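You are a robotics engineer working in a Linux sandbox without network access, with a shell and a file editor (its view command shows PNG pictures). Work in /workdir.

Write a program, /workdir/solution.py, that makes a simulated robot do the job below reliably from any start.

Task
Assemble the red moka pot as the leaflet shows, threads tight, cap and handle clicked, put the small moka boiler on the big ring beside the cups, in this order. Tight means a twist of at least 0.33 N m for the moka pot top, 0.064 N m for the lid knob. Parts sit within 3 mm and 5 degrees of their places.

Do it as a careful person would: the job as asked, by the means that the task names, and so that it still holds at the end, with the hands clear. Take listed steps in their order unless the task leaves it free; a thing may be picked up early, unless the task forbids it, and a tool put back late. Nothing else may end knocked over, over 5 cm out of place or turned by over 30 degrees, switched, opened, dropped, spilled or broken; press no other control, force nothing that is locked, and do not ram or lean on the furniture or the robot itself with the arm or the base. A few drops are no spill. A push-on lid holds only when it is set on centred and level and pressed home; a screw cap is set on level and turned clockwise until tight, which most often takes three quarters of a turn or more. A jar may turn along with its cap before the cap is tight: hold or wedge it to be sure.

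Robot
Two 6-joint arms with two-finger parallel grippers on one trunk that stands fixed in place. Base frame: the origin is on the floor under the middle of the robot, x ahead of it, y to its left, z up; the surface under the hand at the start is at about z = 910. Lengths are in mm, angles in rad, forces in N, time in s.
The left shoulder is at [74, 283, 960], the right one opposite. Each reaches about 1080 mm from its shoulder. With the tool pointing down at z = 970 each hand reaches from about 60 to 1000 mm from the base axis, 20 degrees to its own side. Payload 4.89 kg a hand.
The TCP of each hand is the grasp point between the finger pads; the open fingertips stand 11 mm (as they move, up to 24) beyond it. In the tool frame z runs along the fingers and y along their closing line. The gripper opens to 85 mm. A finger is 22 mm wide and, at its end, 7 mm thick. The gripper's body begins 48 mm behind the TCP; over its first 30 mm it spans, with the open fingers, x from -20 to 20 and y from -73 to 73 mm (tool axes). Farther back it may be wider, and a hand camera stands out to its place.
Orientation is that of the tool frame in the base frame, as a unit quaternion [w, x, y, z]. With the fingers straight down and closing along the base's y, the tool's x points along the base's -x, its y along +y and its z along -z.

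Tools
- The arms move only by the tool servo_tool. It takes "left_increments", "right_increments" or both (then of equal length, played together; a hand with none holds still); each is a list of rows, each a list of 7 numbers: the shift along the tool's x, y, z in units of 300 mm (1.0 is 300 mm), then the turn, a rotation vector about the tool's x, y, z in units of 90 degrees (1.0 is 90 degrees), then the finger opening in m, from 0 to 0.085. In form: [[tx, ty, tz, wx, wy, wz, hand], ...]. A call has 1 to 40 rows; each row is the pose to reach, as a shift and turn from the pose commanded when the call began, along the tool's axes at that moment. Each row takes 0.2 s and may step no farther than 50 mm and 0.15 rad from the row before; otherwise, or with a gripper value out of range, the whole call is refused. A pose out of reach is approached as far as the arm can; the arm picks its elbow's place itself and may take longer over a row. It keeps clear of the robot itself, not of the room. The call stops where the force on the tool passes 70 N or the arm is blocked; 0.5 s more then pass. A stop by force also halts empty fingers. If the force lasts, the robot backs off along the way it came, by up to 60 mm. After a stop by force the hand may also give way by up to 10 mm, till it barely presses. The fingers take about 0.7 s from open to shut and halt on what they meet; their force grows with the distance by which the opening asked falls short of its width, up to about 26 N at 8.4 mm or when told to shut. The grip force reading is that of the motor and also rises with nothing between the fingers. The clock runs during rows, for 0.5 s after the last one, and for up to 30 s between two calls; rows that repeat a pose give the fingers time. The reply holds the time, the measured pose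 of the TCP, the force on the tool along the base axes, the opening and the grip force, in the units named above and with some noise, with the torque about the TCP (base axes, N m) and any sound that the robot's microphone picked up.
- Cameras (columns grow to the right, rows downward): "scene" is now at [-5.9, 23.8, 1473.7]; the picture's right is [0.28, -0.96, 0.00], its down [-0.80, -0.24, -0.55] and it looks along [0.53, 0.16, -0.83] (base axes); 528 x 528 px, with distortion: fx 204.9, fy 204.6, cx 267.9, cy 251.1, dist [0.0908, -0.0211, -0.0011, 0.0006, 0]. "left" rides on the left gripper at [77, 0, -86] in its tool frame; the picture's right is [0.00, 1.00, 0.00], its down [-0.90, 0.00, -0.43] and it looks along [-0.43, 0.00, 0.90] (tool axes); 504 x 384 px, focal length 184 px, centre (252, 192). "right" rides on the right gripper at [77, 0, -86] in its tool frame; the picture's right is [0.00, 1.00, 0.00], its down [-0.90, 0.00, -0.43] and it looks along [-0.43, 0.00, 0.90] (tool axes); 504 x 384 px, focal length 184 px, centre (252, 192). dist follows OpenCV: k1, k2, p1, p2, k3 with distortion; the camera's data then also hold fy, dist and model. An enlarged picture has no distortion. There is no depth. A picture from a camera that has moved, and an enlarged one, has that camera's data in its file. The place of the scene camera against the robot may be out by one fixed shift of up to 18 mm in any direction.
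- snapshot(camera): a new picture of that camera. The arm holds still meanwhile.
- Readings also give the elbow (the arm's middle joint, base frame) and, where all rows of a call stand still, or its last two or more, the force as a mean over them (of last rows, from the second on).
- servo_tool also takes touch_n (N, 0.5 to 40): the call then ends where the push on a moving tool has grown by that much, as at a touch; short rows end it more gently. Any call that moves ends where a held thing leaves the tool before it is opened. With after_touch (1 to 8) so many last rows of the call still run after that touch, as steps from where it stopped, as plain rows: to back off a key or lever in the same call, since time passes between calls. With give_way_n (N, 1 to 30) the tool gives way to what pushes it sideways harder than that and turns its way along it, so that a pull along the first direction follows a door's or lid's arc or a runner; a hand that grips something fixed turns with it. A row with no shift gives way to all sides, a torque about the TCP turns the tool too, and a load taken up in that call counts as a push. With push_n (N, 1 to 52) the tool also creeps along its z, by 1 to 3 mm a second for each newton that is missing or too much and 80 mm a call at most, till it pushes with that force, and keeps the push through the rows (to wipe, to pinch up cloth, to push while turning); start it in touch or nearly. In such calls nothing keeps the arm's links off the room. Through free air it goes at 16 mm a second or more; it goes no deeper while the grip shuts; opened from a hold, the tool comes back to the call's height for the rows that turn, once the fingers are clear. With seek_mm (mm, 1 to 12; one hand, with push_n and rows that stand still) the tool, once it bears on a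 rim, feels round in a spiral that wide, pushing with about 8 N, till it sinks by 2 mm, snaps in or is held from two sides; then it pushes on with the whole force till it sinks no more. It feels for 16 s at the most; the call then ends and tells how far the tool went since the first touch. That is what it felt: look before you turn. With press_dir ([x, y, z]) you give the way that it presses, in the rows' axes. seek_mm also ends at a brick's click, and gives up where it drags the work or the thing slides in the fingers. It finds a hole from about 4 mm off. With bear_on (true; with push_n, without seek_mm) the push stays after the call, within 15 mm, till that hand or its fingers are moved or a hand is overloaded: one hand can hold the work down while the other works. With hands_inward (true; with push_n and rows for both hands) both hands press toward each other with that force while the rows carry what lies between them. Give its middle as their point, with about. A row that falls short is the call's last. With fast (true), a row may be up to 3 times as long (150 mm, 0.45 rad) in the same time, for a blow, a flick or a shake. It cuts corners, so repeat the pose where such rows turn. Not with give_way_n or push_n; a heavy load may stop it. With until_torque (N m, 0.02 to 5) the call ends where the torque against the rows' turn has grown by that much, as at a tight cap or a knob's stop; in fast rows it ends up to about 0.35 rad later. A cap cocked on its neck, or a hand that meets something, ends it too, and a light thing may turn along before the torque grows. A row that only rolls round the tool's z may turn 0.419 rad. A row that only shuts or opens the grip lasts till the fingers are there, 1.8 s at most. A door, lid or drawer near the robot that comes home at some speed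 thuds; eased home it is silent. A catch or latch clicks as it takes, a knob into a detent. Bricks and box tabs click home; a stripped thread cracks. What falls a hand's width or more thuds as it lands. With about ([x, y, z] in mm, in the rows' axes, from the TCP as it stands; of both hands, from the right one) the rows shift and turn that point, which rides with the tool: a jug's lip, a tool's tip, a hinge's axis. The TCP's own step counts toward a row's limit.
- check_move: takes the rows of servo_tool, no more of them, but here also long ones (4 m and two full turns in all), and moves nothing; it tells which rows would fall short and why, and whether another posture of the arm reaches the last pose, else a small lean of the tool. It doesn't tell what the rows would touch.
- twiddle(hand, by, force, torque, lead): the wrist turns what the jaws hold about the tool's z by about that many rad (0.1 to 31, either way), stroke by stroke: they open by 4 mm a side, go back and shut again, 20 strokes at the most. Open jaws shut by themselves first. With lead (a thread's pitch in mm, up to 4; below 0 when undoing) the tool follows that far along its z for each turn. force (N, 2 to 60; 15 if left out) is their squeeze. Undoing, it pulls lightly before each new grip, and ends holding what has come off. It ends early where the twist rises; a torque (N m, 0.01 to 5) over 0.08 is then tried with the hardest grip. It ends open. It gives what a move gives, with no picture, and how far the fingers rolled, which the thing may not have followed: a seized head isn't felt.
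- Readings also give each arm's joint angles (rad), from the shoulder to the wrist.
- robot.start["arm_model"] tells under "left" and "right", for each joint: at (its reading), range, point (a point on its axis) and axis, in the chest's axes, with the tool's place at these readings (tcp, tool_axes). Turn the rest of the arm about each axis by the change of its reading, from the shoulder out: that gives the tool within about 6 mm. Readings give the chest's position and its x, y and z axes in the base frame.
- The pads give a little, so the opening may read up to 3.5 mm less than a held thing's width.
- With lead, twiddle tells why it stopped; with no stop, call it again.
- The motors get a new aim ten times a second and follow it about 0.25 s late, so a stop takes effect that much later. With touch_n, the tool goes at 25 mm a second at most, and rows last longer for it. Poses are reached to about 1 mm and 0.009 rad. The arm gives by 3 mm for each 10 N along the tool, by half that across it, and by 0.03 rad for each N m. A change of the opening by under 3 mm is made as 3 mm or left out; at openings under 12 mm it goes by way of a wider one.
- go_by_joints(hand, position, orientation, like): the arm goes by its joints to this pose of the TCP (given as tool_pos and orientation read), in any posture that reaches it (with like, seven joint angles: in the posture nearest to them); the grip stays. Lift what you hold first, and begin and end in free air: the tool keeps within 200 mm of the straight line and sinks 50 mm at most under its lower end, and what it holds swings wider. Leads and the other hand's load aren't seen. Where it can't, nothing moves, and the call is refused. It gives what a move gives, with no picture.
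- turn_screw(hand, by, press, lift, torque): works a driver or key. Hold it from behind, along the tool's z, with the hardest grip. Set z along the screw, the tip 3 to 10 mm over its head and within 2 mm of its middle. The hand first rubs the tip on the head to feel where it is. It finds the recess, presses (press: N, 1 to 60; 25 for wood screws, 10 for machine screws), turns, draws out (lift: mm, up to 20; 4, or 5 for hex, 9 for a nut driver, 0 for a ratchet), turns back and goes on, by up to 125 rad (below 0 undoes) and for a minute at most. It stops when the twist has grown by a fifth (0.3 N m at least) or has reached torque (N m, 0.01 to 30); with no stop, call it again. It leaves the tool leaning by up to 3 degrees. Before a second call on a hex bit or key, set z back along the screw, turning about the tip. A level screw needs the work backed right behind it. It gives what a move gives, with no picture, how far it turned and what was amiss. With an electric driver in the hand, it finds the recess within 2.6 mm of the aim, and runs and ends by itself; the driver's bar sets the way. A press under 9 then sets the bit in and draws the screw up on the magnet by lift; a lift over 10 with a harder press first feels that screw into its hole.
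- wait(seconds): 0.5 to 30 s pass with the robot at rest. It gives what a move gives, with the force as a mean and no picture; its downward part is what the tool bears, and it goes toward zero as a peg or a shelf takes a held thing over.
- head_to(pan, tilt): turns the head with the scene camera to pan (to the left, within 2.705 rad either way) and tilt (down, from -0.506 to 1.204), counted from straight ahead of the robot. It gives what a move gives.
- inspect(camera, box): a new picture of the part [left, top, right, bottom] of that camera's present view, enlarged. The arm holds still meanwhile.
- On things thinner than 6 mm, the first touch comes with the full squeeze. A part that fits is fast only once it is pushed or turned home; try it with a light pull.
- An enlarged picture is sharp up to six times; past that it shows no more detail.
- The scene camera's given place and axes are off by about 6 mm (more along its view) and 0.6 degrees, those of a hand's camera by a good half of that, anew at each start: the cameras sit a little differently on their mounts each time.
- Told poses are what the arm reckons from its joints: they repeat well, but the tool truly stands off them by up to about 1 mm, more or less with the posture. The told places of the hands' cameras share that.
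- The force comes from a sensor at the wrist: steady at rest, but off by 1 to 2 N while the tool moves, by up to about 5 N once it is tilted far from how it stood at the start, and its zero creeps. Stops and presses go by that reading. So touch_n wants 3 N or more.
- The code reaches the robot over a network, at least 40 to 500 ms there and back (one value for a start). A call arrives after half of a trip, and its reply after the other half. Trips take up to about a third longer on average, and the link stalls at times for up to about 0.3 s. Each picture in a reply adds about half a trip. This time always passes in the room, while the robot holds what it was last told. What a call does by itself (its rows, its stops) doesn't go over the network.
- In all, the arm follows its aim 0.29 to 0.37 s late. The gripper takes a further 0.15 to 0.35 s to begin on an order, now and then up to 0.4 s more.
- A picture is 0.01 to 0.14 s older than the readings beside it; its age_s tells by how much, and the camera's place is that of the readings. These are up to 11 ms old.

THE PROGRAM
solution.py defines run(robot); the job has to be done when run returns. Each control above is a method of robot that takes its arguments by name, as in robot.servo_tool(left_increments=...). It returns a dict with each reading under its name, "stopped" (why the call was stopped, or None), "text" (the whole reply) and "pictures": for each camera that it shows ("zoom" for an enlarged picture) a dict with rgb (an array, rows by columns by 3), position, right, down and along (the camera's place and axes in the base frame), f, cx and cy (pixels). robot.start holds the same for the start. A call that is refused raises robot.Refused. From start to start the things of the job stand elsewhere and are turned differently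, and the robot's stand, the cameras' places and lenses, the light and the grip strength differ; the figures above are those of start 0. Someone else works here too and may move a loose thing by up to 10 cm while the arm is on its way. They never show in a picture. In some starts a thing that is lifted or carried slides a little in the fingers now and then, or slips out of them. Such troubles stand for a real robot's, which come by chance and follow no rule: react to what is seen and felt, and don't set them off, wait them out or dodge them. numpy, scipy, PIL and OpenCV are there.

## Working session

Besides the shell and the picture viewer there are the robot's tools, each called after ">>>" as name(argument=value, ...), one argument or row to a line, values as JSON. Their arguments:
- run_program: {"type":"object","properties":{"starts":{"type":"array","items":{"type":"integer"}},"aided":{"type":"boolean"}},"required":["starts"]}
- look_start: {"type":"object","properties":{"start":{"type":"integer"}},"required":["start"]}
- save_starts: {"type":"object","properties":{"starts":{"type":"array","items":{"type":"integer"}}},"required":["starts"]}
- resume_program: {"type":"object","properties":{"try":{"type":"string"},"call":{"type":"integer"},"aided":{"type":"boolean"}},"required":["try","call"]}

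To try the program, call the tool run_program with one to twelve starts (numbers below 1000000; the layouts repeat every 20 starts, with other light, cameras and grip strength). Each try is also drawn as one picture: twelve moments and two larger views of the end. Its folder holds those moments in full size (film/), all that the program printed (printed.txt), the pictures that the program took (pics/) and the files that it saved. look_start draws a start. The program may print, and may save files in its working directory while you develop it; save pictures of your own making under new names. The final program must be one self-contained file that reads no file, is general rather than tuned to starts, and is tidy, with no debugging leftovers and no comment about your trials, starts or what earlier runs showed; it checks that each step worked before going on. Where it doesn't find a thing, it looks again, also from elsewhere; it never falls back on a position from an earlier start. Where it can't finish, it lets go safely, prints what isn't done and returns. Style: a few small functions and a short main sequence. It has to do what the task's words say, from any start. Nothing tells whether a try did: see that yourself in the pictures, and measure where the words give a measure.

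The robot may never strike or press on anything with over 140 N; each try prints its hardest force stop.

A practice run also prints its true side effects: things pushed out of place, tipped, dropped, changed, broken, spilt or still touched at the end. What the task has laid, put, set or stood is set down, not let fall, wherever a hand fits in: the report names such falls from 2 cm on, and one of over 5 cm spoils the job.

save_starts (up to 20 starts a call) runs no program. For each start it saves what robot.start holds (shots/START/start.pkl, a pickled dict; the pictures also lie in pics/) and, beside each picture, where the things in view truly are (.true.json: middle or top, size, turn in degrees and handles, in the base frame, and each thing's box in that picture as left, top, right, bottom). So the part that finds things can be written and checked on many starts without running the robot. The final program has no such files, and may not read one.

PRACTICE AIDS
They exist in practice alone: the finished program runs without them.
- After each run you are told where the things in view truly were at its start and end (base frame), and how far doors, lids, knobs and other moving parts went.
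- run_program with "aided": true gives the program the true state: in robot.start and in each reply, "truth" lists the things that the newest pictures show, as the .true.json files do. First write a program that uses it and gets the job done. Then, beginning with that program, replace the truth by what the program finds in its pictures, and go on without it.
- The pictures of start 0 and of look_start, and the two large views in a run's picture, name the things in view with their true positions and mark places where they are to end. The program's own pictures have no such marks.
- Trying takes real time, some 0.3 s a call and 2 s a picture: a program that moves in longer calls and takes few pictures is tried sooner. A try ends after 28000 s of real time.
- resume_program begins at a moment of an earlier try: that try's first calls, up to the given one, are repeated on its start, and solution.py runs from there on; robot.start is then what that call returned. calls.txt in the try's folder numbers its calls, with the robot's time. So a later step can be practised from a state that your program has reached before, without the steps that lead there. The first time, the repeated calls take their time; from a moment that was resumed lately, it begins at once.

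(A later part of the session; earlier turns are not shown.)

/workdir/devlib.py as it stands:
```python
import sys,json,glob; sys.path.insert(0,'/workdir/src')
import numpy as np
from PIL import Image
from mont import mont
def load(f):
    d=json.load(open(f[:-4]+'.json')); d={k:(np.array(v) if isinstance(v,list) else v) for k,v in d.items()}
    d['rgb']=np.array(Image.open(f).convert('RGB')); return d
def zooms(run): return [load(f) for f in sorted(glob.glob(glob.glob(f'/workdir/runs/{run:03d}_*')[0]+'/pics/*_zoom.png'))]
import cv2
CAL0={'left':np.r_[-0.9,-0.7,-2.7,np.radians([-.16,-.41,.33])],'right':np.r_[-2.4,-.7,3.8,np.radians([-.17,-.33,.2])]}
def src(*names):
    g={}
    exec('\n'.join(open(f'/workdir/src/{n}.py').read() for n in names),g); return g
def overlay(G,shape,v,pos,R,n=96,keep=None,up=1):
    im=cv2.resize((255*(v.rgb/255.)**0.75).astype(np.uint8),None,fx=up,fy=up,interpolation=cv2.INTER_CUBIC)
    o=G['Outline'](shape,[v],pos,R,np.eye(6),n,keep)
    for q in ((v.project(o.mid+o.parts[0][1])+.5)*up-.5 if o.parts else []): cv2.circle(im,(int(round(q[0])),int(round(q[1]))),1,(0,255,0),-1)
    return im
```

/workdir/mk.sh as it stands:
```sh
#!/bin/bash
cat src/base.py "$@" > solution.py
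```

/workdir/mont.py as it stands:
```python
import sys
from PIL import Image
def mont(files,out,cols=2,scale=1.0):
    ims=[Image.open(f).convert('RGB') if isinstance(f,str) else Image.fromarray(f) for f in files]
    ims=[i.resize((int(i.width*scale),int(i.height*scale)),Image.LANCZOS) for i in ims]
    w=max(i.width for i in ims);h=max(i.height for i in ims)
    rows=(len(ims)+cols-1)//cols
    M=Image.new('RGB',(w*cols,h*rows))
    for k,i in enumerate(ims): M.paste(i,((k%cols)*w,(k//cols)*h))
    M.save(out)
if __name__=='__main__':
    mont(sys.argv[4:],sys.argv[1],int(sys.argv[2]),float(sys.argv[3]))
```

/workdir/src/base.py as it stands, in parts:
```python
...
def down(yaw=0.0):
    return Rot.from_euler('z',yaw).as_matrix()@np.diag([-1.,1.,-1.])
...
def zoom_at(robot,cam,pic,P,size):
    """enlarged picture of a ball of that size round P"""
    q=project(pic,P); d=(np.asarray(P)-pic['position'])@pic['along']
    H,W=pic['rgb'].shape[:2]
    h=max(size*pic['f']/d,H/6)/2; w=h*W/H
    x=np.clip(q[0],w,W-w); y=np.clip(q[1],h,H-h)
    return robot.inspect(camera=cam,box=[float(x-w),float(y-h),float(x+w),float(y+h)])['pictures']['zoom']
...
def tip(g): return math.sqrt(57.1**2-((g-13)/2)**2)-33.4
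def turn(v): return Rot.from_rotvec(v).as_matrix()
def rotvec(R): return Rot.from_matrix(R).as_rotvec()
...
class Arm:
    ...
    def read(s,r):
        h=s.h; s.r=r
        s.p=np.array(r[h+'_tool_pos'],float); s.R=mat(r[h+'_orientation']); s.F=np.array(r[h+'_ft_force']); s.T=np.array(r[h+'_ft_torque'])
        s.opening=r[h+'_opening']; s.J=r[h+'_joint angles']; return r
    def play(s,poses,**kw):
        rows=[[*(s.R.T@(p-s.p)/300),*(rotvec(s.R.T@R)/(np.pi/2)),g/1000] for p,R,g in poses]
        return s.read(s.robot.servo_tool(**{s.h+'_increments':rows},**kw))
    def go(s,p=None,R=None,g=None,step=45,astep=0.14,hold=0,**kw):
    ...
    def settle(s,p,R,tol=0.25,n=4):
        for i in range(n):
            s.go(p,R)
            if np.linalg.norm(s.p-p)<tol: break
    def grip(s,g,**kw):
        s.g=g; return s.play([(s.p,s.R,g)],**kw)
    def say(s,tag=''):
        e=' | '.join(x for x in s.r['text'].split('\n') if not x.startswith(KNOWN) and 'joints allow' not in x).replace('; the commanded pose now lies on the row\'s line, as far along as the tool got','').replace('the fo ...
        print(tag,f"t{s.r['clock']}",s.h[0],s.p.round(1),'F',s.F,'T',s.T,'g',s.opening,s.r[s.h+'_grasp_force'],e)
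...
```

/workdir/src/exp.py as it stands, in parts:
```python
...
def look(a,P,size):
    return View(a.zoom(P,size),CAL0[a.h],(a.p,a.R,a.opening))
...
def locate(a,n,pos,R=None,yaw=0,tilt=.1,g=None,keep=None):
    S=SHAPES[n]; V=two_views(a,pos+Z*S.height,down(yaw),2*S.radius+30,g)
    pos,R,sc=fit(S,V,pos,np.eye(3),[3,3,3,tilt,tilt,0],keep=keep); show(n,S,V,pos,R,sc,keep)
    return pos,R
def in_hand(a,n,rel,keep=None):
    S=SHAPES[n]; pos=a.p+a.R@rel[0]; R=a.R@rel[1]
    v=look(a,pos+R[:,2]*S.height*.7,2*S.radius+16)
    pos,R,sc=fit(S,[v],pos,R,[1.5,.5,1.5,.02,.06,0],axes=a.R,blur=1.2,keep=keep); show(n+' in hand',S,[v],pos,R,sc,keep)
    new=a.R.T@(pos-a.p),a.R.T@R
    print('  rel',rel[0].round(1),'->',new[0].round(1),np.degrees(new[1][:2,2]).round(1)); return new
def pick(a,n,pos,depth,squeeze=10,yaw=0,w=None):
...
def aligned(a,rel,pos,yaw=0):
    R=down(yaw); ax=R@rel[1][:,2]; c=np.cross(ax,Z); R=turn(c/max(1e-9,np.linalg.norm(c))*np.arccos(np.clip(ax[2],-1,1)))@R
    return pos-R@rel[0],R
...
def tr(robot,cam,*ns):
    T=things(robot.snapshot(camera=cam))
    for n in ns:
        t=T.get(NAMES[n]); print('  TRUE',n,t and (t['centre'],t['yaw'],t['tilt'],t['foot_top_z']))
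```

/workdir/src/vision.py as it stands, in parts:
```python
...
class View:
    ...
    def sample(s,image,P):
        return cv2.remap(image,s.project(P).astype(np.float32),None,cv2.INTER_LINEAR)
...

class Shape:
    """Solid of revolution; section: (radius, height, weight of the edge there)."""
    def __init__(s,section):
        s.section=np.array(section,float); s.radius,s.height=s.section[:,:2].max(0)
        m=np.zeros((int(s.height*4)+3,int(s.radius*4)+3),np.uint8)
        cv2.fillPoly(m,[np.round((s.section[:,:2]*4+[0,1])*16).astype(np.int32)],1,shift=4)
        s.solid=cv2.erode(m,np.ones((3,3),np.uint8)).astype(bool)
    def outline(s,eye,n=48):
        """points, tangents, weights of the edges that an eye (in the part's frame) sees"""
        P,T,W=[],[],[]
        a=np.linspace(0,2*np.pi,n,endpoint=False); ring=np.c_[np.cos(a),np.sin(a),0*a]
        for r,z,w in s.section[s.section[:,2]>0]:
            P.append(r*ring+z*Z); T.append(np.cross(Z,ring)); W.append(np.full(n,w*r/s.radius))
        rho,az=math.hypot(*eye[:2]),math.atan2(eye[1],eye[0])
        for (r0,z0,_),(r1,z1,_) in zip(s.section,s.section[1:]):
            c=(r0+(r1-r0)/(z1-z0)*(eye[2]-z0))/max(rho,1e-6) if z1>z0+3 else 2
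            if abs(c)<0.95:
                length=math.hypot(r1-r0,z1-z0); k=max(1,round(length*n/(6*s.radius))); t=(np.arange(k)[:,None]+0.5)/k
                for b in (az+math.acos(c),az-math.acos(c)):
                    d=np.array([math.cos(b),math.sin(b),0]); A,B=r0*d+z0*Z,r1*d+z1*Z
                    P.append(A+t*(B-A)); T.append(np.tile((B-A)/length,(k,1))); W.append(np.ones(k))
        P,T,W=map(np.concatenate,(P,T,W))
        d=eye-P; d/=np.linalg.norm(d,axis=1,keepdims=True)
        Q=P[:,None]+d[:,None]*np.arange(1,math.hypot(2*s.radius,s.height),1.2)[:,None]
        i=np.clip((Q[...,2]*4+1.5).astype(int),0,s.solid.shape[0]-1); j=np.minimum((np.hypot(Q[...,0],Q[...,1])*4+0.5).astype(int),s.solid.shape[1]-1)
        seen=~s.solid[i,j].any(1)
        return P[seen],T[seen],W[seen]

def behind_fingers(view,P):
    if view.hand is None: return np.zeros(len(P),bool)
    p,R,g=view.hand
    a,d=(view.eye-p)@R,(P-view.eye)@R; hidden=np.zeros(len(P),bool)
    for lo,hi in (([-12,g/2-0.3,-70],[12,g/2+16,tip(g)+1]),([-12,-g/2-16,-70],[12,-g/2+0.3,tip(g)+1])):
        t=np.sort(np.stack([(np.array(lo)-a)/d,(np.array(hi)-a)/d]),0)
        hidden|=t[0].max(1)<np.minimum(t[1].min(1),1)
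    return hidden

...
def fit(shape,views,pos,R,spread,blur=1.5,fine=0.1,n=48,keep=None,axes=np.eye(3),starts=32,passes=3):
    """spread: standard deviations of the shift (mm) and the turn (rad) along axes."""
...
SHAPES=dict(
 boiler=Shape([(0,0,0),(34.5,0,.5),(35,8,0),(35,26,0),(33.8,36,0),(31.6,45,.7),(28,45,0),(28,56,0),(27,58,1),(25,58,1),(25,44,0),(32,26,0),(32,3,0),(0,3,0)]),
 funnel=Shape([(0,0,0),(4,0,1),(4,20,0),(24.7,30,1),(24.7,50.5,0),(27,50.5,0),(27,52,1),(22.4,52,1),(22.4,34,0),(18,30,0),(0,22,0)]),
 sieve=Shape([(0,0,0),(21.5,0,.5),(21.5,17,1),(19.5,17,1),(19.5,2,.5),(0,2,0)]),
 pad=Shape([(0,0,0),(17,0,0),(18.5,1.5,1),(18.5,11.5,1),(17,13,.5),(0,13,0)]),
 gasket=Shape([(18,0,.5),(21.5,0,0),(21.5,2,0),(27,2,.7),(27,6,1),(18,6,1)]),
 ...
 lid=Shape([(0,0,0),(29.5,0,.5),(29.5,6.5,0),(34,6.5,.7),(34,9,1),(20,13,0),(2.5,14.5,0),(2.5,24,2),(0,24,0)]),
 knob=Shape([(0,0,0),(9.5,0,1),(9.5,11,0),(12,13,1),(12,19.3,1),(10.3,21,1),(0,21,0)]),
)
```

>>> resume_program(
  try="012_start0",
  call=162,
  aided=true,
)

```text
start 0: the program ran to its end; ended at 231 s after 22 calls; force stops 0; side effects: pot top is still touched; picture: runs/013_start0/film.png
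truly, at the start (base frame, mm): small moka boiler middle [510.0, 81.0, 939.0], turned -110.0 degrees; moka pot funnel middle [510.0, 247.0, 944.0], turned -165.0 degrees; sieve insert middle [381.0, 521.0, 918.0], turned 60.0 degrees; coffee pad middle [558.0, 404.0, 921.0], turned -91.0 degrees; rubber gasket middle [406.0, 381.0, 929.0], turned -90.0 degrees; filter disc middle [406.0, 281.0, 928.0], turned -90.0 degrees; moka pot lid middle [520.0, -54.0, 930.0], turned -67.0 degrees; moka pot top middle [371.0, 111.0, 950.0], turned -161.0 degrees; splash cap middle [378.0, -41.0, 926.0], turned 20.0 degrees; moka pot handle middle [406.0, -89.0, 926.0], turned -86.0 degrees; lid knob middle [458.0, -157.0, 928.0], turned -13.0 degrees; big ring beside the cups top [745.0, -195.0, 912.0], turned -90.0 degrees; long beech board middle [451.0, 331.0, 924.0], turned -90.0 degrees; saucer middle [680.0, 260.0, 918.0], turned -90.0 degrees; short beech board middle [459.0, -99.0, 914.0], turned -86.0 degrees; saucer middle [700.0, 400.0, 918.0], turned -90.0 degrees
truly, at the end (base frame, mm): small moka boiler middle [510.0, 81.0, 939.0], turned -115.0 degrees; moka pot lid middle [520.0, -54.0, 930.0], turned -67.0 degrees; moka pot top middle [507.0, 81.0, 999.0], turned 173.0 degrees; splash cap middle [378.0, -41.0, 926.0], turned 20.0 degrees; moka pot handle middle [406.0, -89.0, 926.0], turned -86.0 degrees; lid knob middle [458.0, -157.0, 928.0], turned -13.0 degrees; big ring beside the cups top [745.0, -195.0, 912.0], turned -90.0 degrees; espresso cup middle [645.0, 80.0, 938.0], turned 150.0 degrees; short beech board middle [459.0, -99.0, 914.0], turned -86.0 degrees; espresso cup middle [750.0, 70.0, 938.0], turned 110.0 degrees; saucer middle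 [680.0, 260.0, 918.0], turned -90.0 degrees; top cutlery unit drawer middle [540.0, 202.0, 780.0], slid to 0.0 (shut 0.0, open 475.0); teaspoon middle [730.0, 175.0, 917.0], turned 5.0 degrees; long beech board middle [451.0, 331.0, 924.0], turned -90.0 degrees; moka pot leaflet middle [441.0, -502.0, 1043.0], turned -98.0 degrees; sugar bowl lid middle [885.0, 145.0, 986.0], turned -90.0 degrees
truly, parts that move: top cutlery unit drawer slides from 0 (shut) to 475 (open) mm: 0 at the start, 0 to 0 on the way, 0 at the end
[0.403, 0.159, 0.0, 1.672, 1.843, 1.566, -3.061]
  TRUE top ([515.0, 79.0, 1001.0], -14.0, 0, [961.0, 1042.0])
  TRUE boiler ([509.0, 81.0, 939.0], -113.0, 0, [910.0, 968.0])
  TRUE filter None
  TRUE gasket None
  TRUE funnel None
  TRUE top ([515.0, 79.0, 1001.0], -14.0, 0, [961.0, 1042.0])
  TRUE boiler ([509.0, 81.0, 939.0], -113.0, 0, [910.0, 968.0])
  TRUE filter None
  TRUE gasket None
  TRUE funnel None
regrip t218.6 l [ 511.2   80.4 1038. ] F [-0.8 -0.9  0.9] T [ 0.02 -0.11  0.  ] g 66.3 26.3 
turn t220.9 l [ 511.2   79.8 1029.5] F [-1.  -2.2 14.5] T [ 0.04 -0.01  0.08] g 65.1 25.6 
-0.621
  TRUE top ([514.0, 78.0, 1001.0], -47.0, 0, [960.0, 1041.0])
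  TRUE boiler ([509.0, 82.0, 939.0], -114.0, 0, [910.0, 968.0])
  TRUE filter None
turn t223.4 l [ 510.7   80.  1023.8] F [-2.1  0.3 17.3] T [0.05 0.07 0.07] g 65.5 24.6 
-1.325
  TRUE top ([511.0, 76.0, 1000.0], -88.0, 0, [960.0, 1041.0])
  TRUE boiler ([509.0, 82.0, 939.0], -114.0, 0, [910.0, 968.0])
  TRUE filter None
turn t226.2 l [ 510.9   80.1 1020.3] F [-2.7  0.7 16.4] T [ 0.   -0.12  0.08] g 65.5 24.8 
-2.025
  TRUE top ([509.0, 77.0, 1000.0], -128.0, 0, [959.0, 1040.0])
  TRUE boiler ([509.0, 82.0, 939.0], -114.0, 0, [910.0, 968.0])
  TRUE filter None
turn t228.6 l [ 511.3   80.  1016.8] F [-3.   0.8 17.6] T [ 0.06 -0.17  0.07] g 65.1 24.5 
-2.721
  TRUE top ([508.0, 80.0, 1000.0], -168.0, 0, [959.0, 1040.0])
  TRUE boiler ([510.0, 81.0, 939.0], -114.0, 0, [910.0, 968.0])
  TRUE filter None
turn t230.5 l [ 511.5   80.  1014.5] F [-0.2  3.  17.1] T [-0.02 -0.12  0.07] g 64.7 24.8 left hand out of reach, approached as far as the arm can: row 4 (row 4: joint 6 at its end (1 is at the shoulder); short by 0.0 mm and 0.052 rad)
-3.058
  TRUE top ([507.0, 81.0, 999.0], 173.0, 0, [959.0, 1040.0])
  TRUE boiler ([510.0, 81.0, 939.0], -115.0, 0, [910.0, 968.0])
  TRUE filter None
```

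```bash
cd /workdir && tail -2 runs/013_start0/calls.txt; cat > src/t8.py <<'EOF'
def run(robot):
    L=Arm(robot,'left'); L.g=50; print(L.J)
    p,R=L.p,L.R; p=np.array([511.3,80.2,1030])
    L.grip(80); L.go(p+Z*50); 
    for i in range(4): L.go(R=L.R@turn(-Z*np.pi/2*0.97))
    L.settle(p+Z*40,L.R); L.go(p,step=8,touch_n=4); L.grip(50); L.say('regrip')
    for k in range(8):
        L.play([(L.p,L.R@turn(Z*0.1*i),50) for i in range(1,8)],push_n=8,until_torque=0.3); L.say('turn'); print(L.J[6])
        tr(robot,'scene','top','boiler')
        if L.r['stopped'] or L.J[6]<-3: break
EOF
./mk.sh src/vision.py src/exp.py src/t8.py
```

```text
183 230.5 s servo_tool
184 230.7 s snapshot
```

>>> resume_program(
  try="013_start0",
  call=184,
  aided=true,
)

```text
start 0: the program ran to its end; ended at 275 s after 28 calls; force stops 0; side effects: pot top is still touched; picture: runs/014_start0/film.png
truly, at the start (base frame, mm): small moka boiler middle [510.0, 81.0, 939.0], turned -110.0 degrees; moka pot funnel middle [510.0, 247.0, 944.0], turned -165.0 degrees; sieve insert middle [381.0, 521.0, 918.0], turned 60.0 degrees; coffee pad middle [558.0, 404.0, 921.0], turned -91.0 degrees; rubber gasket middle [406.0, 381.0, 929.0], turned -90.0 degrees; filter disc middle [406.0, 281.0, 928.0], turned -90.0 degrees; moka pot lid middle [520.0, -54.0, 930.0], turned -67.0 degrees; moka pot top middle [371.0, 111.0, 950.0], turned -161.0 degrees; splash cap middle [378.0, -41.0, 926.0], turned 20.0 degrees; moka pot handle middle [406.0, -89.0, 926.0], turned -86.0 degrees; lid knob middle [458.0, -157.0, 928.0], turned -13.0 degrees; big ring beside the cups top [745.0, -195.0, 912.0], turned -90.0 degrees; long beech board middle [451.0, 331.0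, 924.0], turned -90.0 degrees; saucer middle [680.0, 260.0, 918.0], turned -90.0 degrees; short beech board middle [459.0, -99.0, 914.0], turned -86.0 degrees; saucer middle [700.0, 400.0, 918.0], turned -90.0 degrees
truly, at the end (base frame, mm): small moka boiler middle [512.0, 82.0, 939.0], turned 173.0 degrees; moka pot lid middle [520.0, -54.0, 930.0], turned -67.0 degrees; moka pot top middle [508.0, 78.0, 997.0], turned -147.0 degrees; splash cap middle [378.0, -41.0, 926.0], turned 20.0 degrees; moka pot handle middle [406.0, -89.0, 926.0], turned -86.0 degrees; lid knob middle [458.0, -157.0, 928.0], turned -13.0 degrees; big ring beside the cups top [745.0, -195.0, 912.0], turned -90.0 degrees; espresso cup middle [645.0, 80.0, 938.0], turned 150.0 degrees; short beech board middle [459.0, -99.0, 914.0], turned -86.0 degrees; espresso cup middle [750.0, 70.0, 938.0], turned 110.0 degrees; saucer middle [680.0, 260.0, 918.0], turned -90.0 degrees; top cutlery unit drawer middle [540.0, 202.0, 780.0], slid to 0.0 (shut 0.0, open 475.0); teaspoon middle [730.0, 175.0, 917.0], turned 5.0 degrees; long beech board middle [451.0, 331.0, 924.0], turned -90.0 degrees; moka pot leaflet middle [441.0, -502.0, 1043.0], turned -98.0 degrees; sugar bowl lid middle [885.0, 145.0, 986.0], turned -90.0 degrees
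truly, parts that move: top cutlery unit drawer slides from 0 (shut) to 475 (open) mm: 0 at the start, 0 to 0 on the way, 0 at the end
[0.405, 0.175, 0.0, 1.717, 1.906, 1.569, -3.06]
regrip t254.6 l [ 511.4   80.1 1030.2] F [-0.8  0.3  1.1] T [-0.05 -0.1   0.  ] g 66.3 25.7 
turn t256.9 l [ 511.1   79.7 1029.7] F [-0.7  1.2  6.8] T [-0.15  0.09  0.07] g 66.3 25.9 
2.328
  TRUE top ([509.0, 83.0, 999.0], 133.0, 0, [959.0, 1039.0])
  TRUE boiler ([510.0, 81.0, 939.0], -116.0, 0, [910.0, 968.0])
turn t259.3 l [ 510.9   79.7 1029. ] F [-1.3  0.4  7.3] T [ 0.02 -0.03  0.06] g 66.3 26.2 
1.632
  TRUE top ([512.0, 84.0, 999.0], 93.0, 0, [958.0, 1039.0])
  TRUE boiler ([510.0, 81.0, 939.0], -116.0, 0, [910.0, 968.0])
turn t261.8 l [ 511.    79.9 1028.6] F [-2.5  0.3  9. ] T [0.04 0.08 0.06] g 66.3 26.0 
0.932
  TRUE top ([515.0, 84.0, 998.0], 53.0, 0, [958.0, 1039.0])
  TRUE boiler ([510.0, 81.0, 939.0], -117.0, 0, [910.0, 968.0])
turn t264.2 l [ 511.    80.  1028.1] F [-1.   0.9  6.7] T [-0.05  0.01  0.06] g 66.3 26.0 
0.23
  TRUE top ([516.0, 81.0, 998.0], 12.0, 0, [958.0, 1038.0])
  TRUE boiler ([510.0, 81.0, 939.0], -117.0, 0, [910.0, 968.0])
turn t266.7 l [ 511.2   80.  1027.7] F [-0.3  1.   6.1] T [-0.23  0.08  0.05] g 66.3 26.0 
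-0.468
  TRUE top ([516.0, 78.0, 998.0], -27.0, 0, [957.0, 1038.0])
  TRUE boiler ([510.0, 81.0, 939.0], -117.0, 0, [910.0, 968.0])
turn t269.2 l [ 511.5   80.  1027.1] F [-0.8  0.5  6.5] T [-0.08  0.15  0.07] g 66.3 25.8 
-1.169
  TRUE top ([514.0, 76.0, 997.0], -68.0, 0, [957.0, 1038.0])
  TRUE boiler ([510.0, 81.0, 939.0], -118.0, 0, [910.0, 968.0])
turn t271.8 l [ 511.2   79.6 1026.1] F [-0.8  0.4  8.4] T [-0.03  0.01  0.15] g 66.3 25.9 
-1.866
  TRUE top ([510.0, 75.0, 997.0], -107.0, 0, [957.0, 1037.0])
  TRUE boiler ([510.0, 81.0, 939.0], -148.0, 0, [910.0, 968.0])
turn t274.2 l [ 511.8   79.6 1025.4] F [-0.1  0.9  7.1] T [-0.1   0.08  0.13] g 66.3 26.0 
-2.567
  TRUE top ([508.0, 77.0, 997.0], -147.0, 0, [957.0, 1037.0])
  TRUE boiler ([512.0, 82.0, 939.0], 173.0, 0, [910.0, 968.0])
```

```bash
cd /workdir && tail -2 runs/014_start0/calls.txt; cat > src/t8.py <<'EOF'
def run(robot):
    L=Arm(robot,'left'); L.g=50; print(L.J)
    p=L.p.copy()
    L.grip(80); L.go(p+Z*50); 
    for i in range(2): L.go(R=L.R@turn(-Z*np.pi/2))
    L.settle(p+Z*40,L.R); L.go(p,step=8,touch_n=4); L.grip(72); L.go(p-Z*40,step=3,touch_n=5); L.say('deep'); L.grip(50); L.say('regrip')
    L.play([(L.p,L.R,50)]*8,push_n=40); L.say('push')
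    robot.snapshot(camera='left'); zoom_at(robot,'scene',robot.snapshot(camera='scene')['pictures']['scene'],L.p,200)
    for k in range(6):
        L.play([(L.p,L.R@turn(Z*0.03*i),50) for i in range(1,8)],push_n=40,until_torque=0.45); L.say('turn'); print(L.J[6])
        tr(robot,'scene','top','boiler')
        if L.r['stopped'] or L.J[6]<-3: break
EOF
./mk.sh src/vision.py src/exp.py src/t8.py
```

```text
211 274.2 s servo_tool
212 274.4 s snapshot
```

>>> resume_program(
  try="014_start0",
  call=212,
  aided=true,
)

```text
start 0: the program ran to its end; ended at 302 s after 18 calls; force stops 0; side effects: pot top is still touched; picture: runs/015_start0/film.png
truly, at the start (base frame, mm): small moka boiler middle [510.0, 81.0, 939.0], turned -110.0 degrees; moka pot funnel middle [510.0, 247.0, 944.0], turned -165.0 degrees; sieve insert middle [381.0, 521.0, 918.0], turned 60.0 degrees; coffee pad middle [558.0, 404.0, 921.0], turned -91.0 degrees; rubber gasket middle [406.0, 381.0, 929.0], turned -90.0 degrees; filter disc middle [406.0, 281.0, 928.0], turned -90.0 degrees; moka pot lid middle [520.0, -54.0, 930.0], turned -67.0 degrees; moka pot top middle [371.0, 111.0, 950.0], turned -161.0 degrees; splash cap middle [378.0, -41.0, 926.0], turned 20.0 degrees; moka pot handle middle [406.0, -89.0, 926.0], turned -86.0 degrees; lid knob middle [458.0, -157.0, 928.0], turned -13.0 degrees; big ring beside the cups top [745.0, -195.0, 912.0], turned -90.0 degrees; long beech board middle [451.0, 331.0, 924.0], turned -90.0 degrees; saucer middle [680.0, 260.0, 918.0], turned -90.0 degrees; short beech board middle [459.0, -99.0, 914.0], turned -86.0 degrees; saucer middle [700.0, 400.0, 918.0], turned -90.0 degrees
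truly, at the end (base frame, mm): small moka boiler middle [513.0, 82.0, 939.0], turned 172.0 degrees; moka pot lid middle [520.0, -54.0, 930.0], turned -67.0 degrees; moka pot top middle [509.0, 77.0, 997.0], turned -151.0 degrees; splash cap middle [378.0, -41.0, 926.0], turned 20.0 degrees; moka pot handle middle [406.0, -89.0, 926.0], turned -86.0 degrees; lid knob middle [458.0, -157.0, 928.0], turned -13.0 degrees; big ring beside the cups top [745.0, -195.0, 912.0], turned -90.0 degrees; espresso cup middle [645.0, 80.0, 938.0], turned 150.0 degrees; short beech board middle [459.0, -99.0, 914.0], turned -86.0 degrees; espresso cup middle [750.0, 70.0, 938.0], turned 110.0 degrees; top cutlery unit drawer middle [540.0, 202.0, 780.0], slid to 0.0 (shut 0.0, open 475.0); saucer middle [680.0, 260.0, 918.0], turned -90.0 degrees; teaspoon middle [730.0, 175.0, 917.0], turned 5.0 degrees; long beech board middle [451.0, 331.0, 924.0], turned -90.0 degrees; moka pot leaflet middle [441.0, -502.0, 1043.0], turned -98.0 degrees; sugar bowl lid middle [885.0, 145.0, 986.0], turned -90.0 degrees
truly, parts that move: top cutlery unit drawer slides from 0 (shut) to 475 (open) mm: 0 at the start, 0 to 0 on the way, 0 at the end
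[0.401, 0.169, 0.0, 1.693, 1.871, 1.56, -2.567]
deep t295.1 l [ 511.8   79.6 1000.2] F [-0.1  0.1  0.9] T [0.   0.03 0.02] g 73.3 1.3 stopped in row 11 (left hand): touch
regrip t296.5 l [ 511.6   79.9 1001.5] F [-0.6  1.1  2.5] T [-0.11 -0.04  0.02] g 71.8 17.7 
push t299.0 l [ 512.    79.7 1001.3] F [-5.7  4.2 40. ] T [0.14 0.19 0.02] g 71.8 17.8 
turn t301.5 l [ 512.6   79.3 1001.5] F [-1.9 -0.3  1.6] T [-0.01  0.06  0.01] g 71.8 18.7 stopped in row 4 (left hand): the torque grew by the amount asked; the commanded pose is now the measured one
0.494
  TRUE top ([509.0, 77.0, 997.0], -151.0, 0, [957.0, 1038.0])
  TRUE boiler ([513.0, 82.0, 939.0], 172.0, 0, [910.0, 968.0])
```

```bash
cd /workdir && ls runs/015_start0/pics runs/015_start0/film | tail -30; python3 mont.py /tmp/a.png 2 1.2 runs/015_start0/pics/*_left.png runs/015_start0/pics/*zoom.png
```

```text
runs/015_start0/film:
00_230s.png
01_243s.png
02_243s.png
03_257s.png
04_272s.png
05_274s.png
06_274s.png
07_291s.png
08_299s.png
09_302s.png
10_302s.png
11_302s.png

runs/015_start0/pics:
254_scene.json
254_scene.png
269_left.json
269_left.png
270_scene.json
270_scene.png
271_zoom.json
271_zoom.png
273_scene.json
273_scene.png
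```

View /workdir/runs/015_start0/film.png

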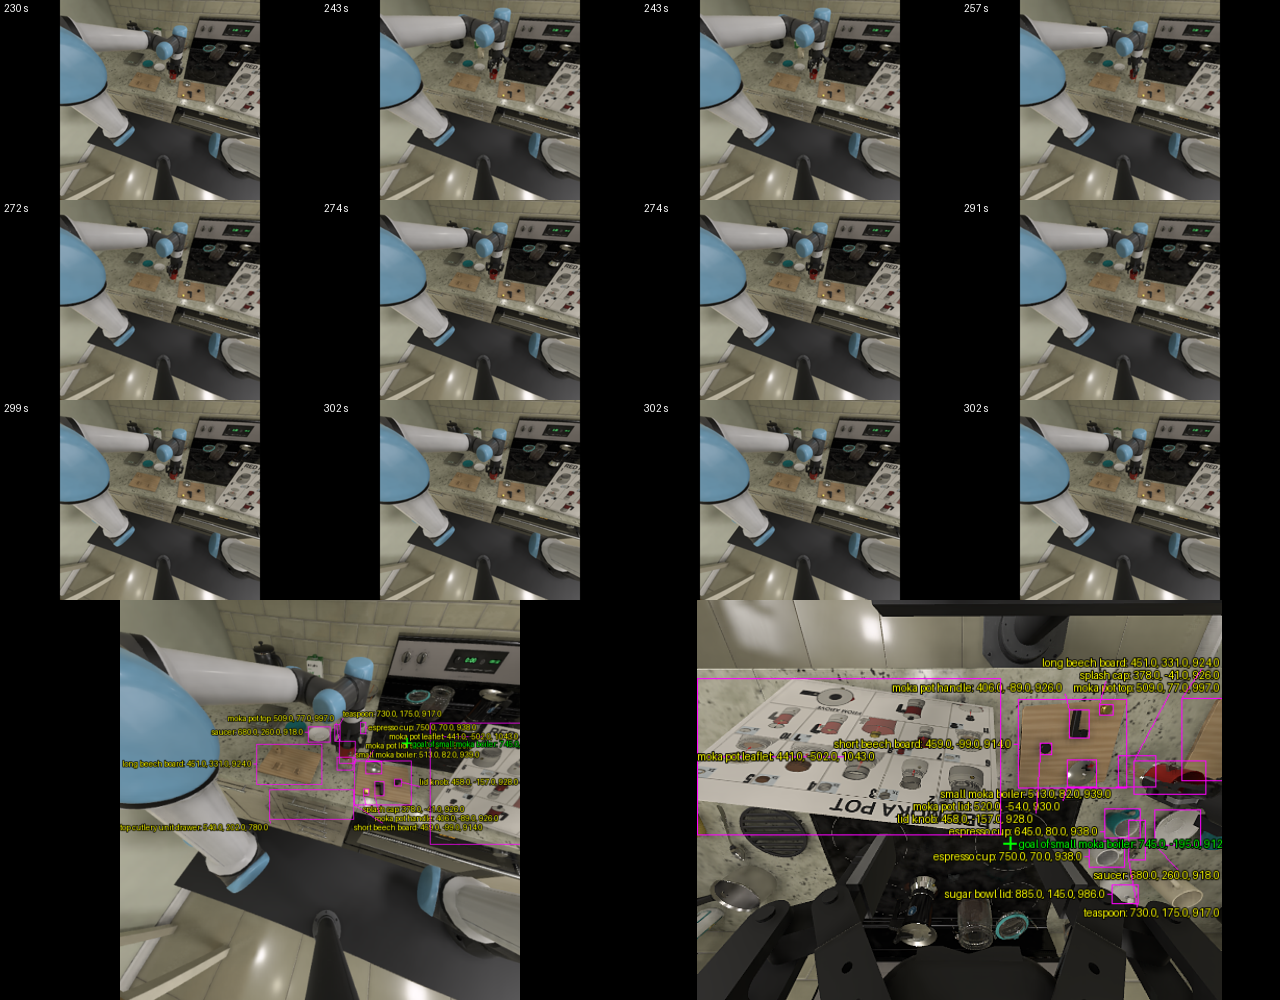

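```bash
cd /workdir && cat > /tmp/h.py <<'EOF'
import sys; sys.path.insert(0,'/workdir')
from devlib import *
G=src('base','vision'); globals().update(G)
Z_=zooms(6)
out=[]
for k,z in ((18,934),(18,932)):
    v=View(Z_[k],CAL0['right']); print(v.eye)
    yaw=np.radians(-86); u=np.array([np.cos(yaw),np.sin(yaw),0]); w=np.array([-u[1],u[0],0])
    a,b=np.meshgrid(np.arange(-25,25,.1),np.arange(35,-35,-.1))
    P=np.array([406,-89,z])+a[...,None]*u+b[...,None]*w
    im=(255*(v.sample(v.rgb,P)/255.)**0.5).astype(np.uint8)
    for x in range(0,500,50): im[::4,x]=(0,255,0)
    for y in range(0,700,50): im[y,::4]=(0,255,0)
    out.append(im)
out.append(cv2.resize((255*(Z_[19]['rgb'][20:330,150:380]/255.)**0.5).astype(np.uint8),None,fx=2.2,fy=2.2,interpolation=cv2.INTER_CUBIC))
mont(out,'/tmp/a.png',3)
EOF
python3 /tmp/h.py
```

```text
[ 425.3   -91.5  1147.18]
[ 425.3   -91.5  1147.18]
```

View /tmp/a.png

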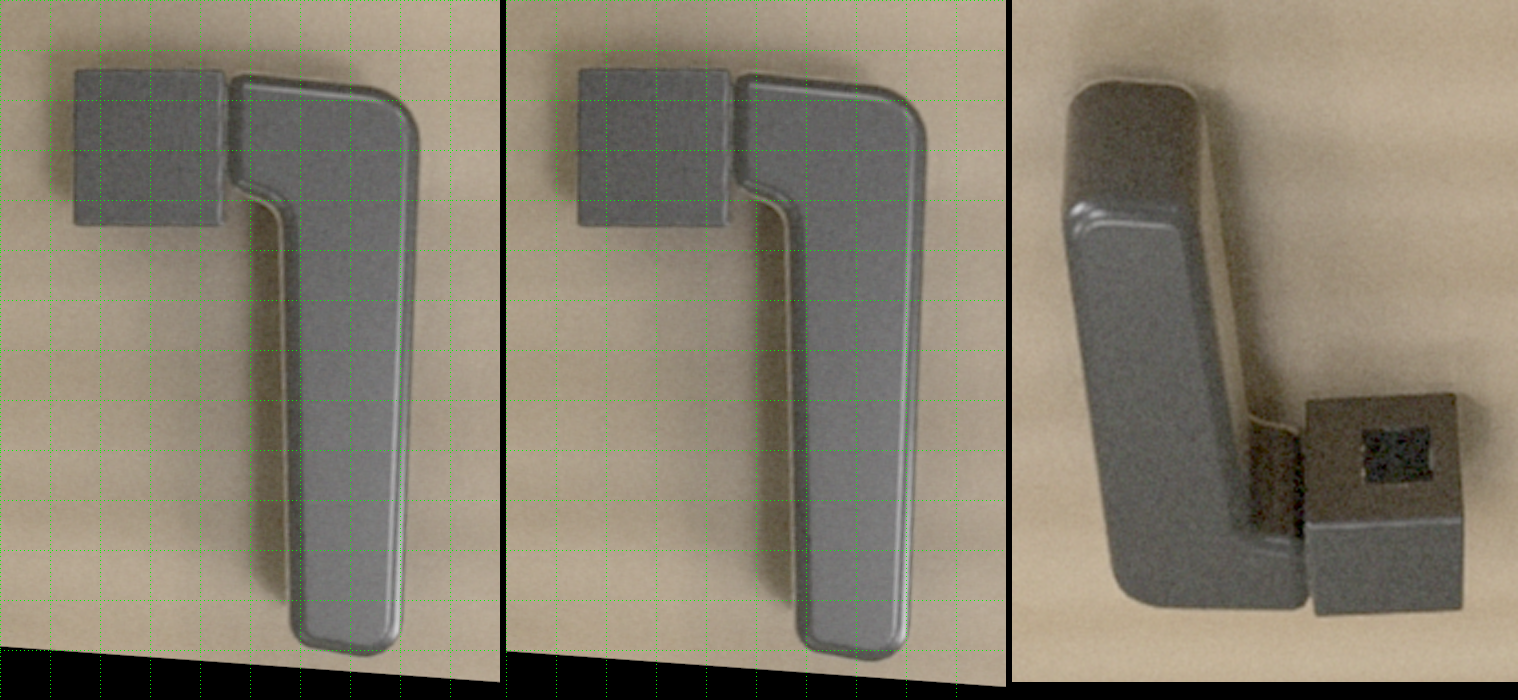

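```bash
cd /workdir && python3 - <<'EOF'
s=open('src/vision.py').read()
a=s.index('class Shape:'); b=s.index('def behind_fingers')
new='''class Turned:
    """Solid of revolution; section: (radius, height, weight of the edge there)."""
    def __init__(s,*section):
        s.section=np.array(section,float); s.radius,s.height=s.section[:,:2].max(0)
        m=np.zeros((int(s.height*4)+4,int(s.radius*4)+4),np.uint8)
        cv2.fillPoly(m,[np.round((s.section[:,:2]*4+[0,1])*16).astype(np.int32)],1,shift=4)
        s.solid=cv2.erode(m,np.ones((3,3),np.uint8)).astype(bool)
    def inside(s,Q):
        i=np.clip((Q[...,2]*4+1.5).astype(int),0,s.solid.shape[0]-1)
        return s.solid[i,np.minimum((np.hypot(Q[...,0],Q[...,1])*4+0.5).astype(int),s.solid.shape[1]-1)]
    def edges(s,eye,step):
        for r,z,w in s.section[s.section[:,2]>0]:
            n=max(12,round(6.3*r/step)); a=(np.arange(n)+0.5)*2*np.pi/n; ring=np.c_[np.cos(a),np.sin(a),0*a]
            yield r*ring+z*Z,ring[:,[1,0,2]]*[-1,1,0],np.full(n,w*6.3*r/n)
        rho,az=math.hypot(*eye[:2]),math.atan2(eye[1],eye[0])
        for (r0,z0,_),(r1,z1,_) in zip(s.section,s.section[1:]):
            c=(r0+(r1-r0)/(z1-z0)*(eye[2]-z0))/max(rho,1e-6) if z1>z0+3 else 2
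            for b in (az+math.acos(c),az-math.acos(c)) if abs(c)<0.95 else ():
                d=np.array([math.cos(b),math.sin(b),0])
                yield segment(r0*d+z0*Z,r1*d+z1*Z,1,step)

def segment(A,B,weight,step):
    length=np.linalg.norm(B-A); n=max(1,round(length/step))
    return A+(np.arange(n)[:,None]+0.5)/n*(B-A),np.tile((B-A)/length,(n,1)),np.full(n,weight*length/n)

class Block:
    """Convex prism: corners (x, z) drawn out to +-half along y; crease: weight of its inner edges."""
    def __init__(s,corners,half,crease=0.5,bevel=0,weight=1):
        C=np.array(corners,float); mid=C.mean(0); inner=C-bevel*np.sign(C-mid)
        hull=ConvexHull([(x,k*y,z) for Q,y in ((C,half-bevel),(inner,half)) for x,z in Q for k in (-1,1)])
        s.planes=hull.equations; s.crease=crease; s.weight=weight; s.lines=[]
        for i,(face,others) in enumerate(zip(hull.simplices,hull.neighbors)):
            for k,j in enumerate(others):
                if i<j and s.planes[i,:3]@s.planes[j,:3]<0.999: s.lines.append((i,j,*hull.points[np.delete(face,k)]))
        s.faces=np.unique(s.planes.round(4),axis=0)
    def inside(s,Q): return (Q@s.faces[:,:3].T+s.faces[:,3]).max(-1)<-0.15
    def edges(s,eye,step):
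        front=s.planes[:,:3]@eye+s.planes[:,3]>0
        for i,j,A,B in s.lines:
            w=(0,1,s.crease)[int(front[i])+int(front[j])]
            if w: yield segment(A,B,w*s.weight,step)

def box(x0,x1,z0,z1,half,**kw): return Block([(x0,z0),(x1,z0),(x1,z1),(x0,z1)],half,**kw)

class Shape:
    def __init__(s,*solids,size=None):
        s.solids=solids; s.radius,s.height=size or (solids[0].radius,solids[0].height)
    def outline(s,eye,n=48):
        """points, tangents, weights of the edges that an eye (in the part's frame) sees"""
        P,T,W=map(np.concatenate,zip(*(e for solid in s.solids for e in solid.edges(eye,6.3*s.radius/n))))
        d=eye-P; d/=np.linalg.norm(d,axis=1,keepdims=True)
        Q=P[:,None]+d[:,None]*np.arange(1,math.hypot(2*s.radius,s.height),1.2)[:,None]
        seen=~np.any([solid.inside(Q).any(1) for solid in s.solids],0)
        return P[seen],T[seen],W[seen]

'''
s=s[:a]+new+s[b:]
s=s.replace('Shape([','Shape(Turned(').replace(')]),\n','))),\n')
s=s.replace("(0,20,0),(29,20,0))),","(0,20,0),(29,20,0)),box(31,46,53.5,59.5,6.5),box(37.55,42.85,59.5,75,2.65,weight=2)),")
s=s.replace(" knob=Shape"," handle=Shape(box(-5.9,9.1,0,15.5,8,crease=.3,weight=2),box(-3.1,3.1,15.5,15.6,3.1,crease=0),box(-3.1,3.1,-.1,0,3.1,crease=0),Block([(10,15),(10,4),(14,1.7),(25,1.7),(25,13.5)],6.5,0,1),Block([(15,13.9),(15,-42),(26.6,-43.5),(27.2,-41),(28.8,9),(26,13.3)],6.5,0,1),size=(25,15.5)),\n knob=Shape")
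open('src/vision.py','w').write('from scipy.spatial import ConvexHull\n'+s)
EOF
cat > /tmp/h.py <<'EOF'
import sys; sys.path.insert(0,'/workdir')
from devlib import *
G=src('base','vision'); globals().update(G)
Z_=zooms(6)
V=[View(Z_[k],CAL0['right']) for k in (18,19)]
yaw=np.radians(-86); u=np.array([np.cos(yaw),np.sin(yaw),0]); w=np.array([-u[1],u[0],0])
R=np.c_[u,np.cross(w,u),w]; pos=np.array([406,-89,926.])+u*(-17+5.9)+w*(29.5-15.5)
t=time.time(); p,R,sc=fit(SHAPES['handle'],V,pos,R,[3,3,2,.05,.05,.1]); print(pos,p,R,sc,time.time()-t)
out=[overlay(G,SHAPES['handle'],v,p,R,up=1.5) for v in V]
V=[View(Z_[k],CAL0['left']) for k in (2,3)]
yaw=np.radians(-161); ax=np.array([371,111,910.])-3.3*np.array([np.cos(yaw),np.sin(yaw),0])
p,R,sc=fit(SHAPES['top'],V,ax,turn(Z*yaw),[3,3,2,0,0,.1]); print(p,np.degrees(rotvec(R)),sc)
out+=[overlay(G,SHAPES['top'],v,p,R,up=1.5) for v in V]
mont(out,'/tmp/a.png',2)
EOF
python3 /tmp/h.py
```

```text
[419.19 -76.95 926.  ] [418.07 -76.05 926.06] [[ 0.08  0.04  1.  ]
 [-1.    0.02  0.08]
 [-0.02 -1.    0.04]] 0.3748758351355373 0.35415101051330566
[373.81 112.85 909.16] [  -0.    -0.  -160.7] 0.41470164380276536
```

View /tmp/a.png

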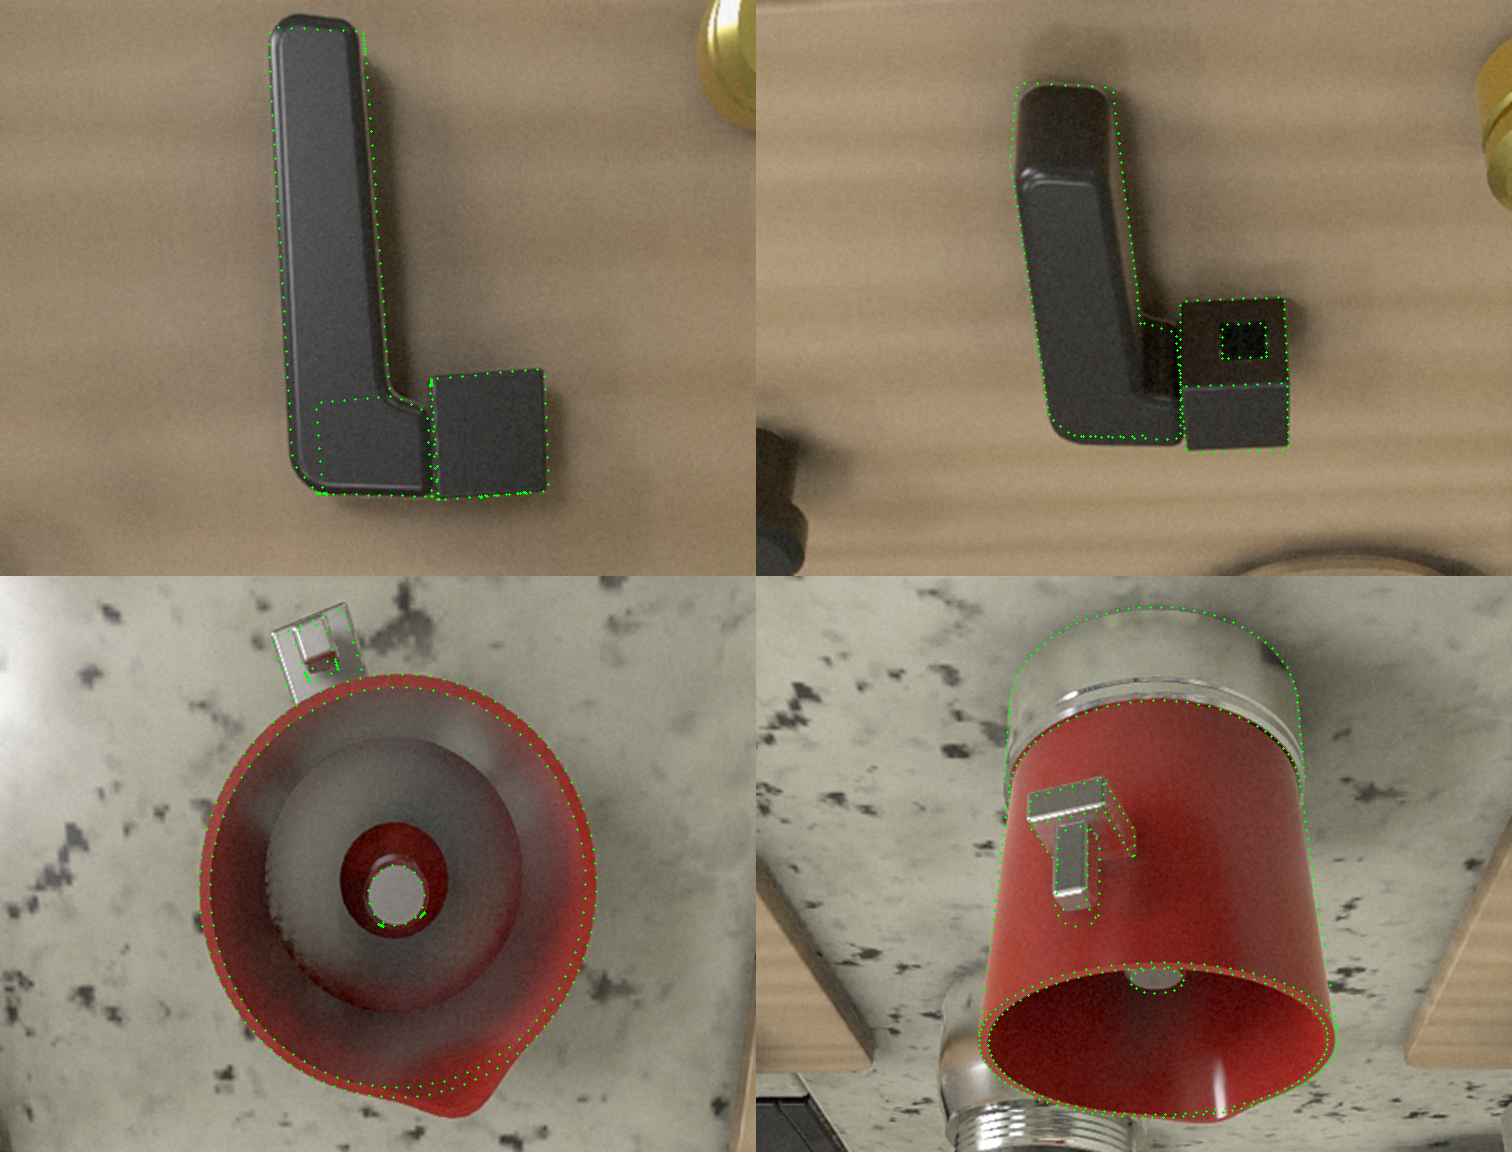

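```bash
cd /workdir && sed -i 's/box(31,46,53.5,59.5,6.5),box(37.55,42.85,59.5,75,2.65,weight=2)/box(31,46.4,53.5,59.3,6.4),box(38,43,59.3,72.5,2.5,weight=2)/' src/vision.py && tail -2 runs/015_start0/calls.txt; cat > src/t9.py <<'EOF'
def run(robot):
    L=Arm(robot,'left'); L.g=50
    L.play([(L.p,L.R,50)]*6,push_n=42); L.say('push')
    for k in range(3):
        L.play([(L.p,L.R@turn(Z*0.02*i),50) for i in range(1,6)],push_n=42); L.say('turn')
        tr(robot,'scene','top','boiler')
    L.play([(L.p-L.R[:,2]*1,L.R,50)]); L.say('ease')
    L.grip(85); L.say('open'); L.go(L.p+Z*80); L.say('up')
    tr(robot,'left','top','boiler')
    n='cap'; pot=np.array([512,80,957.])
    rel=pick(L,n,np.array([378,-41,918.]),7,10)
    L.go([pot[0],pot[1],1130],down()); rel=in_hand(L,n,rel)
    pos,R=locate(L,'top',pot,tilt=0)
    p,R=aligned(L,rel,pos+Z*70); L.go(p+Z*30,R); L.settle(p,R)
    L.go(p-Z*20,R,step=2,touch_n=4); L.say('down'); print('  foot at',(L.p+L.R@rel[0]-pos).round(1))
    L.play([(L.p,L.R,10)]*5,push_n=10); L.say('push'); print('  foot at',(L.p+L.R@rel[0]-pos).round(1))
    L.grip(26); L.go(L.p+Z*20); tr(robot,'left','top','cap'); L.grip(0)
    L.go(L.p-Z*20,step=3,touch_n=4); L.say('touch'); print('  tips',L.p[2]-tip(0)-pos[2])
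    for f in (12,18,24,30):
        L.play([(L.p,L.R,0)]*5,push_n=f); L.say('push'); print('  tips',L.p[2]-tip(0)-pos[2])
    L.go(L.p+Z*70); L.grip(85); tr(robot,'left','top','cap'); look(L,pos+Z*70,100)
EOF
./mk.sh src/vision.py src/exp.py src/t9.py
```

```text
229 301.5 s servo_tool
230 301.7 s snapshot
```

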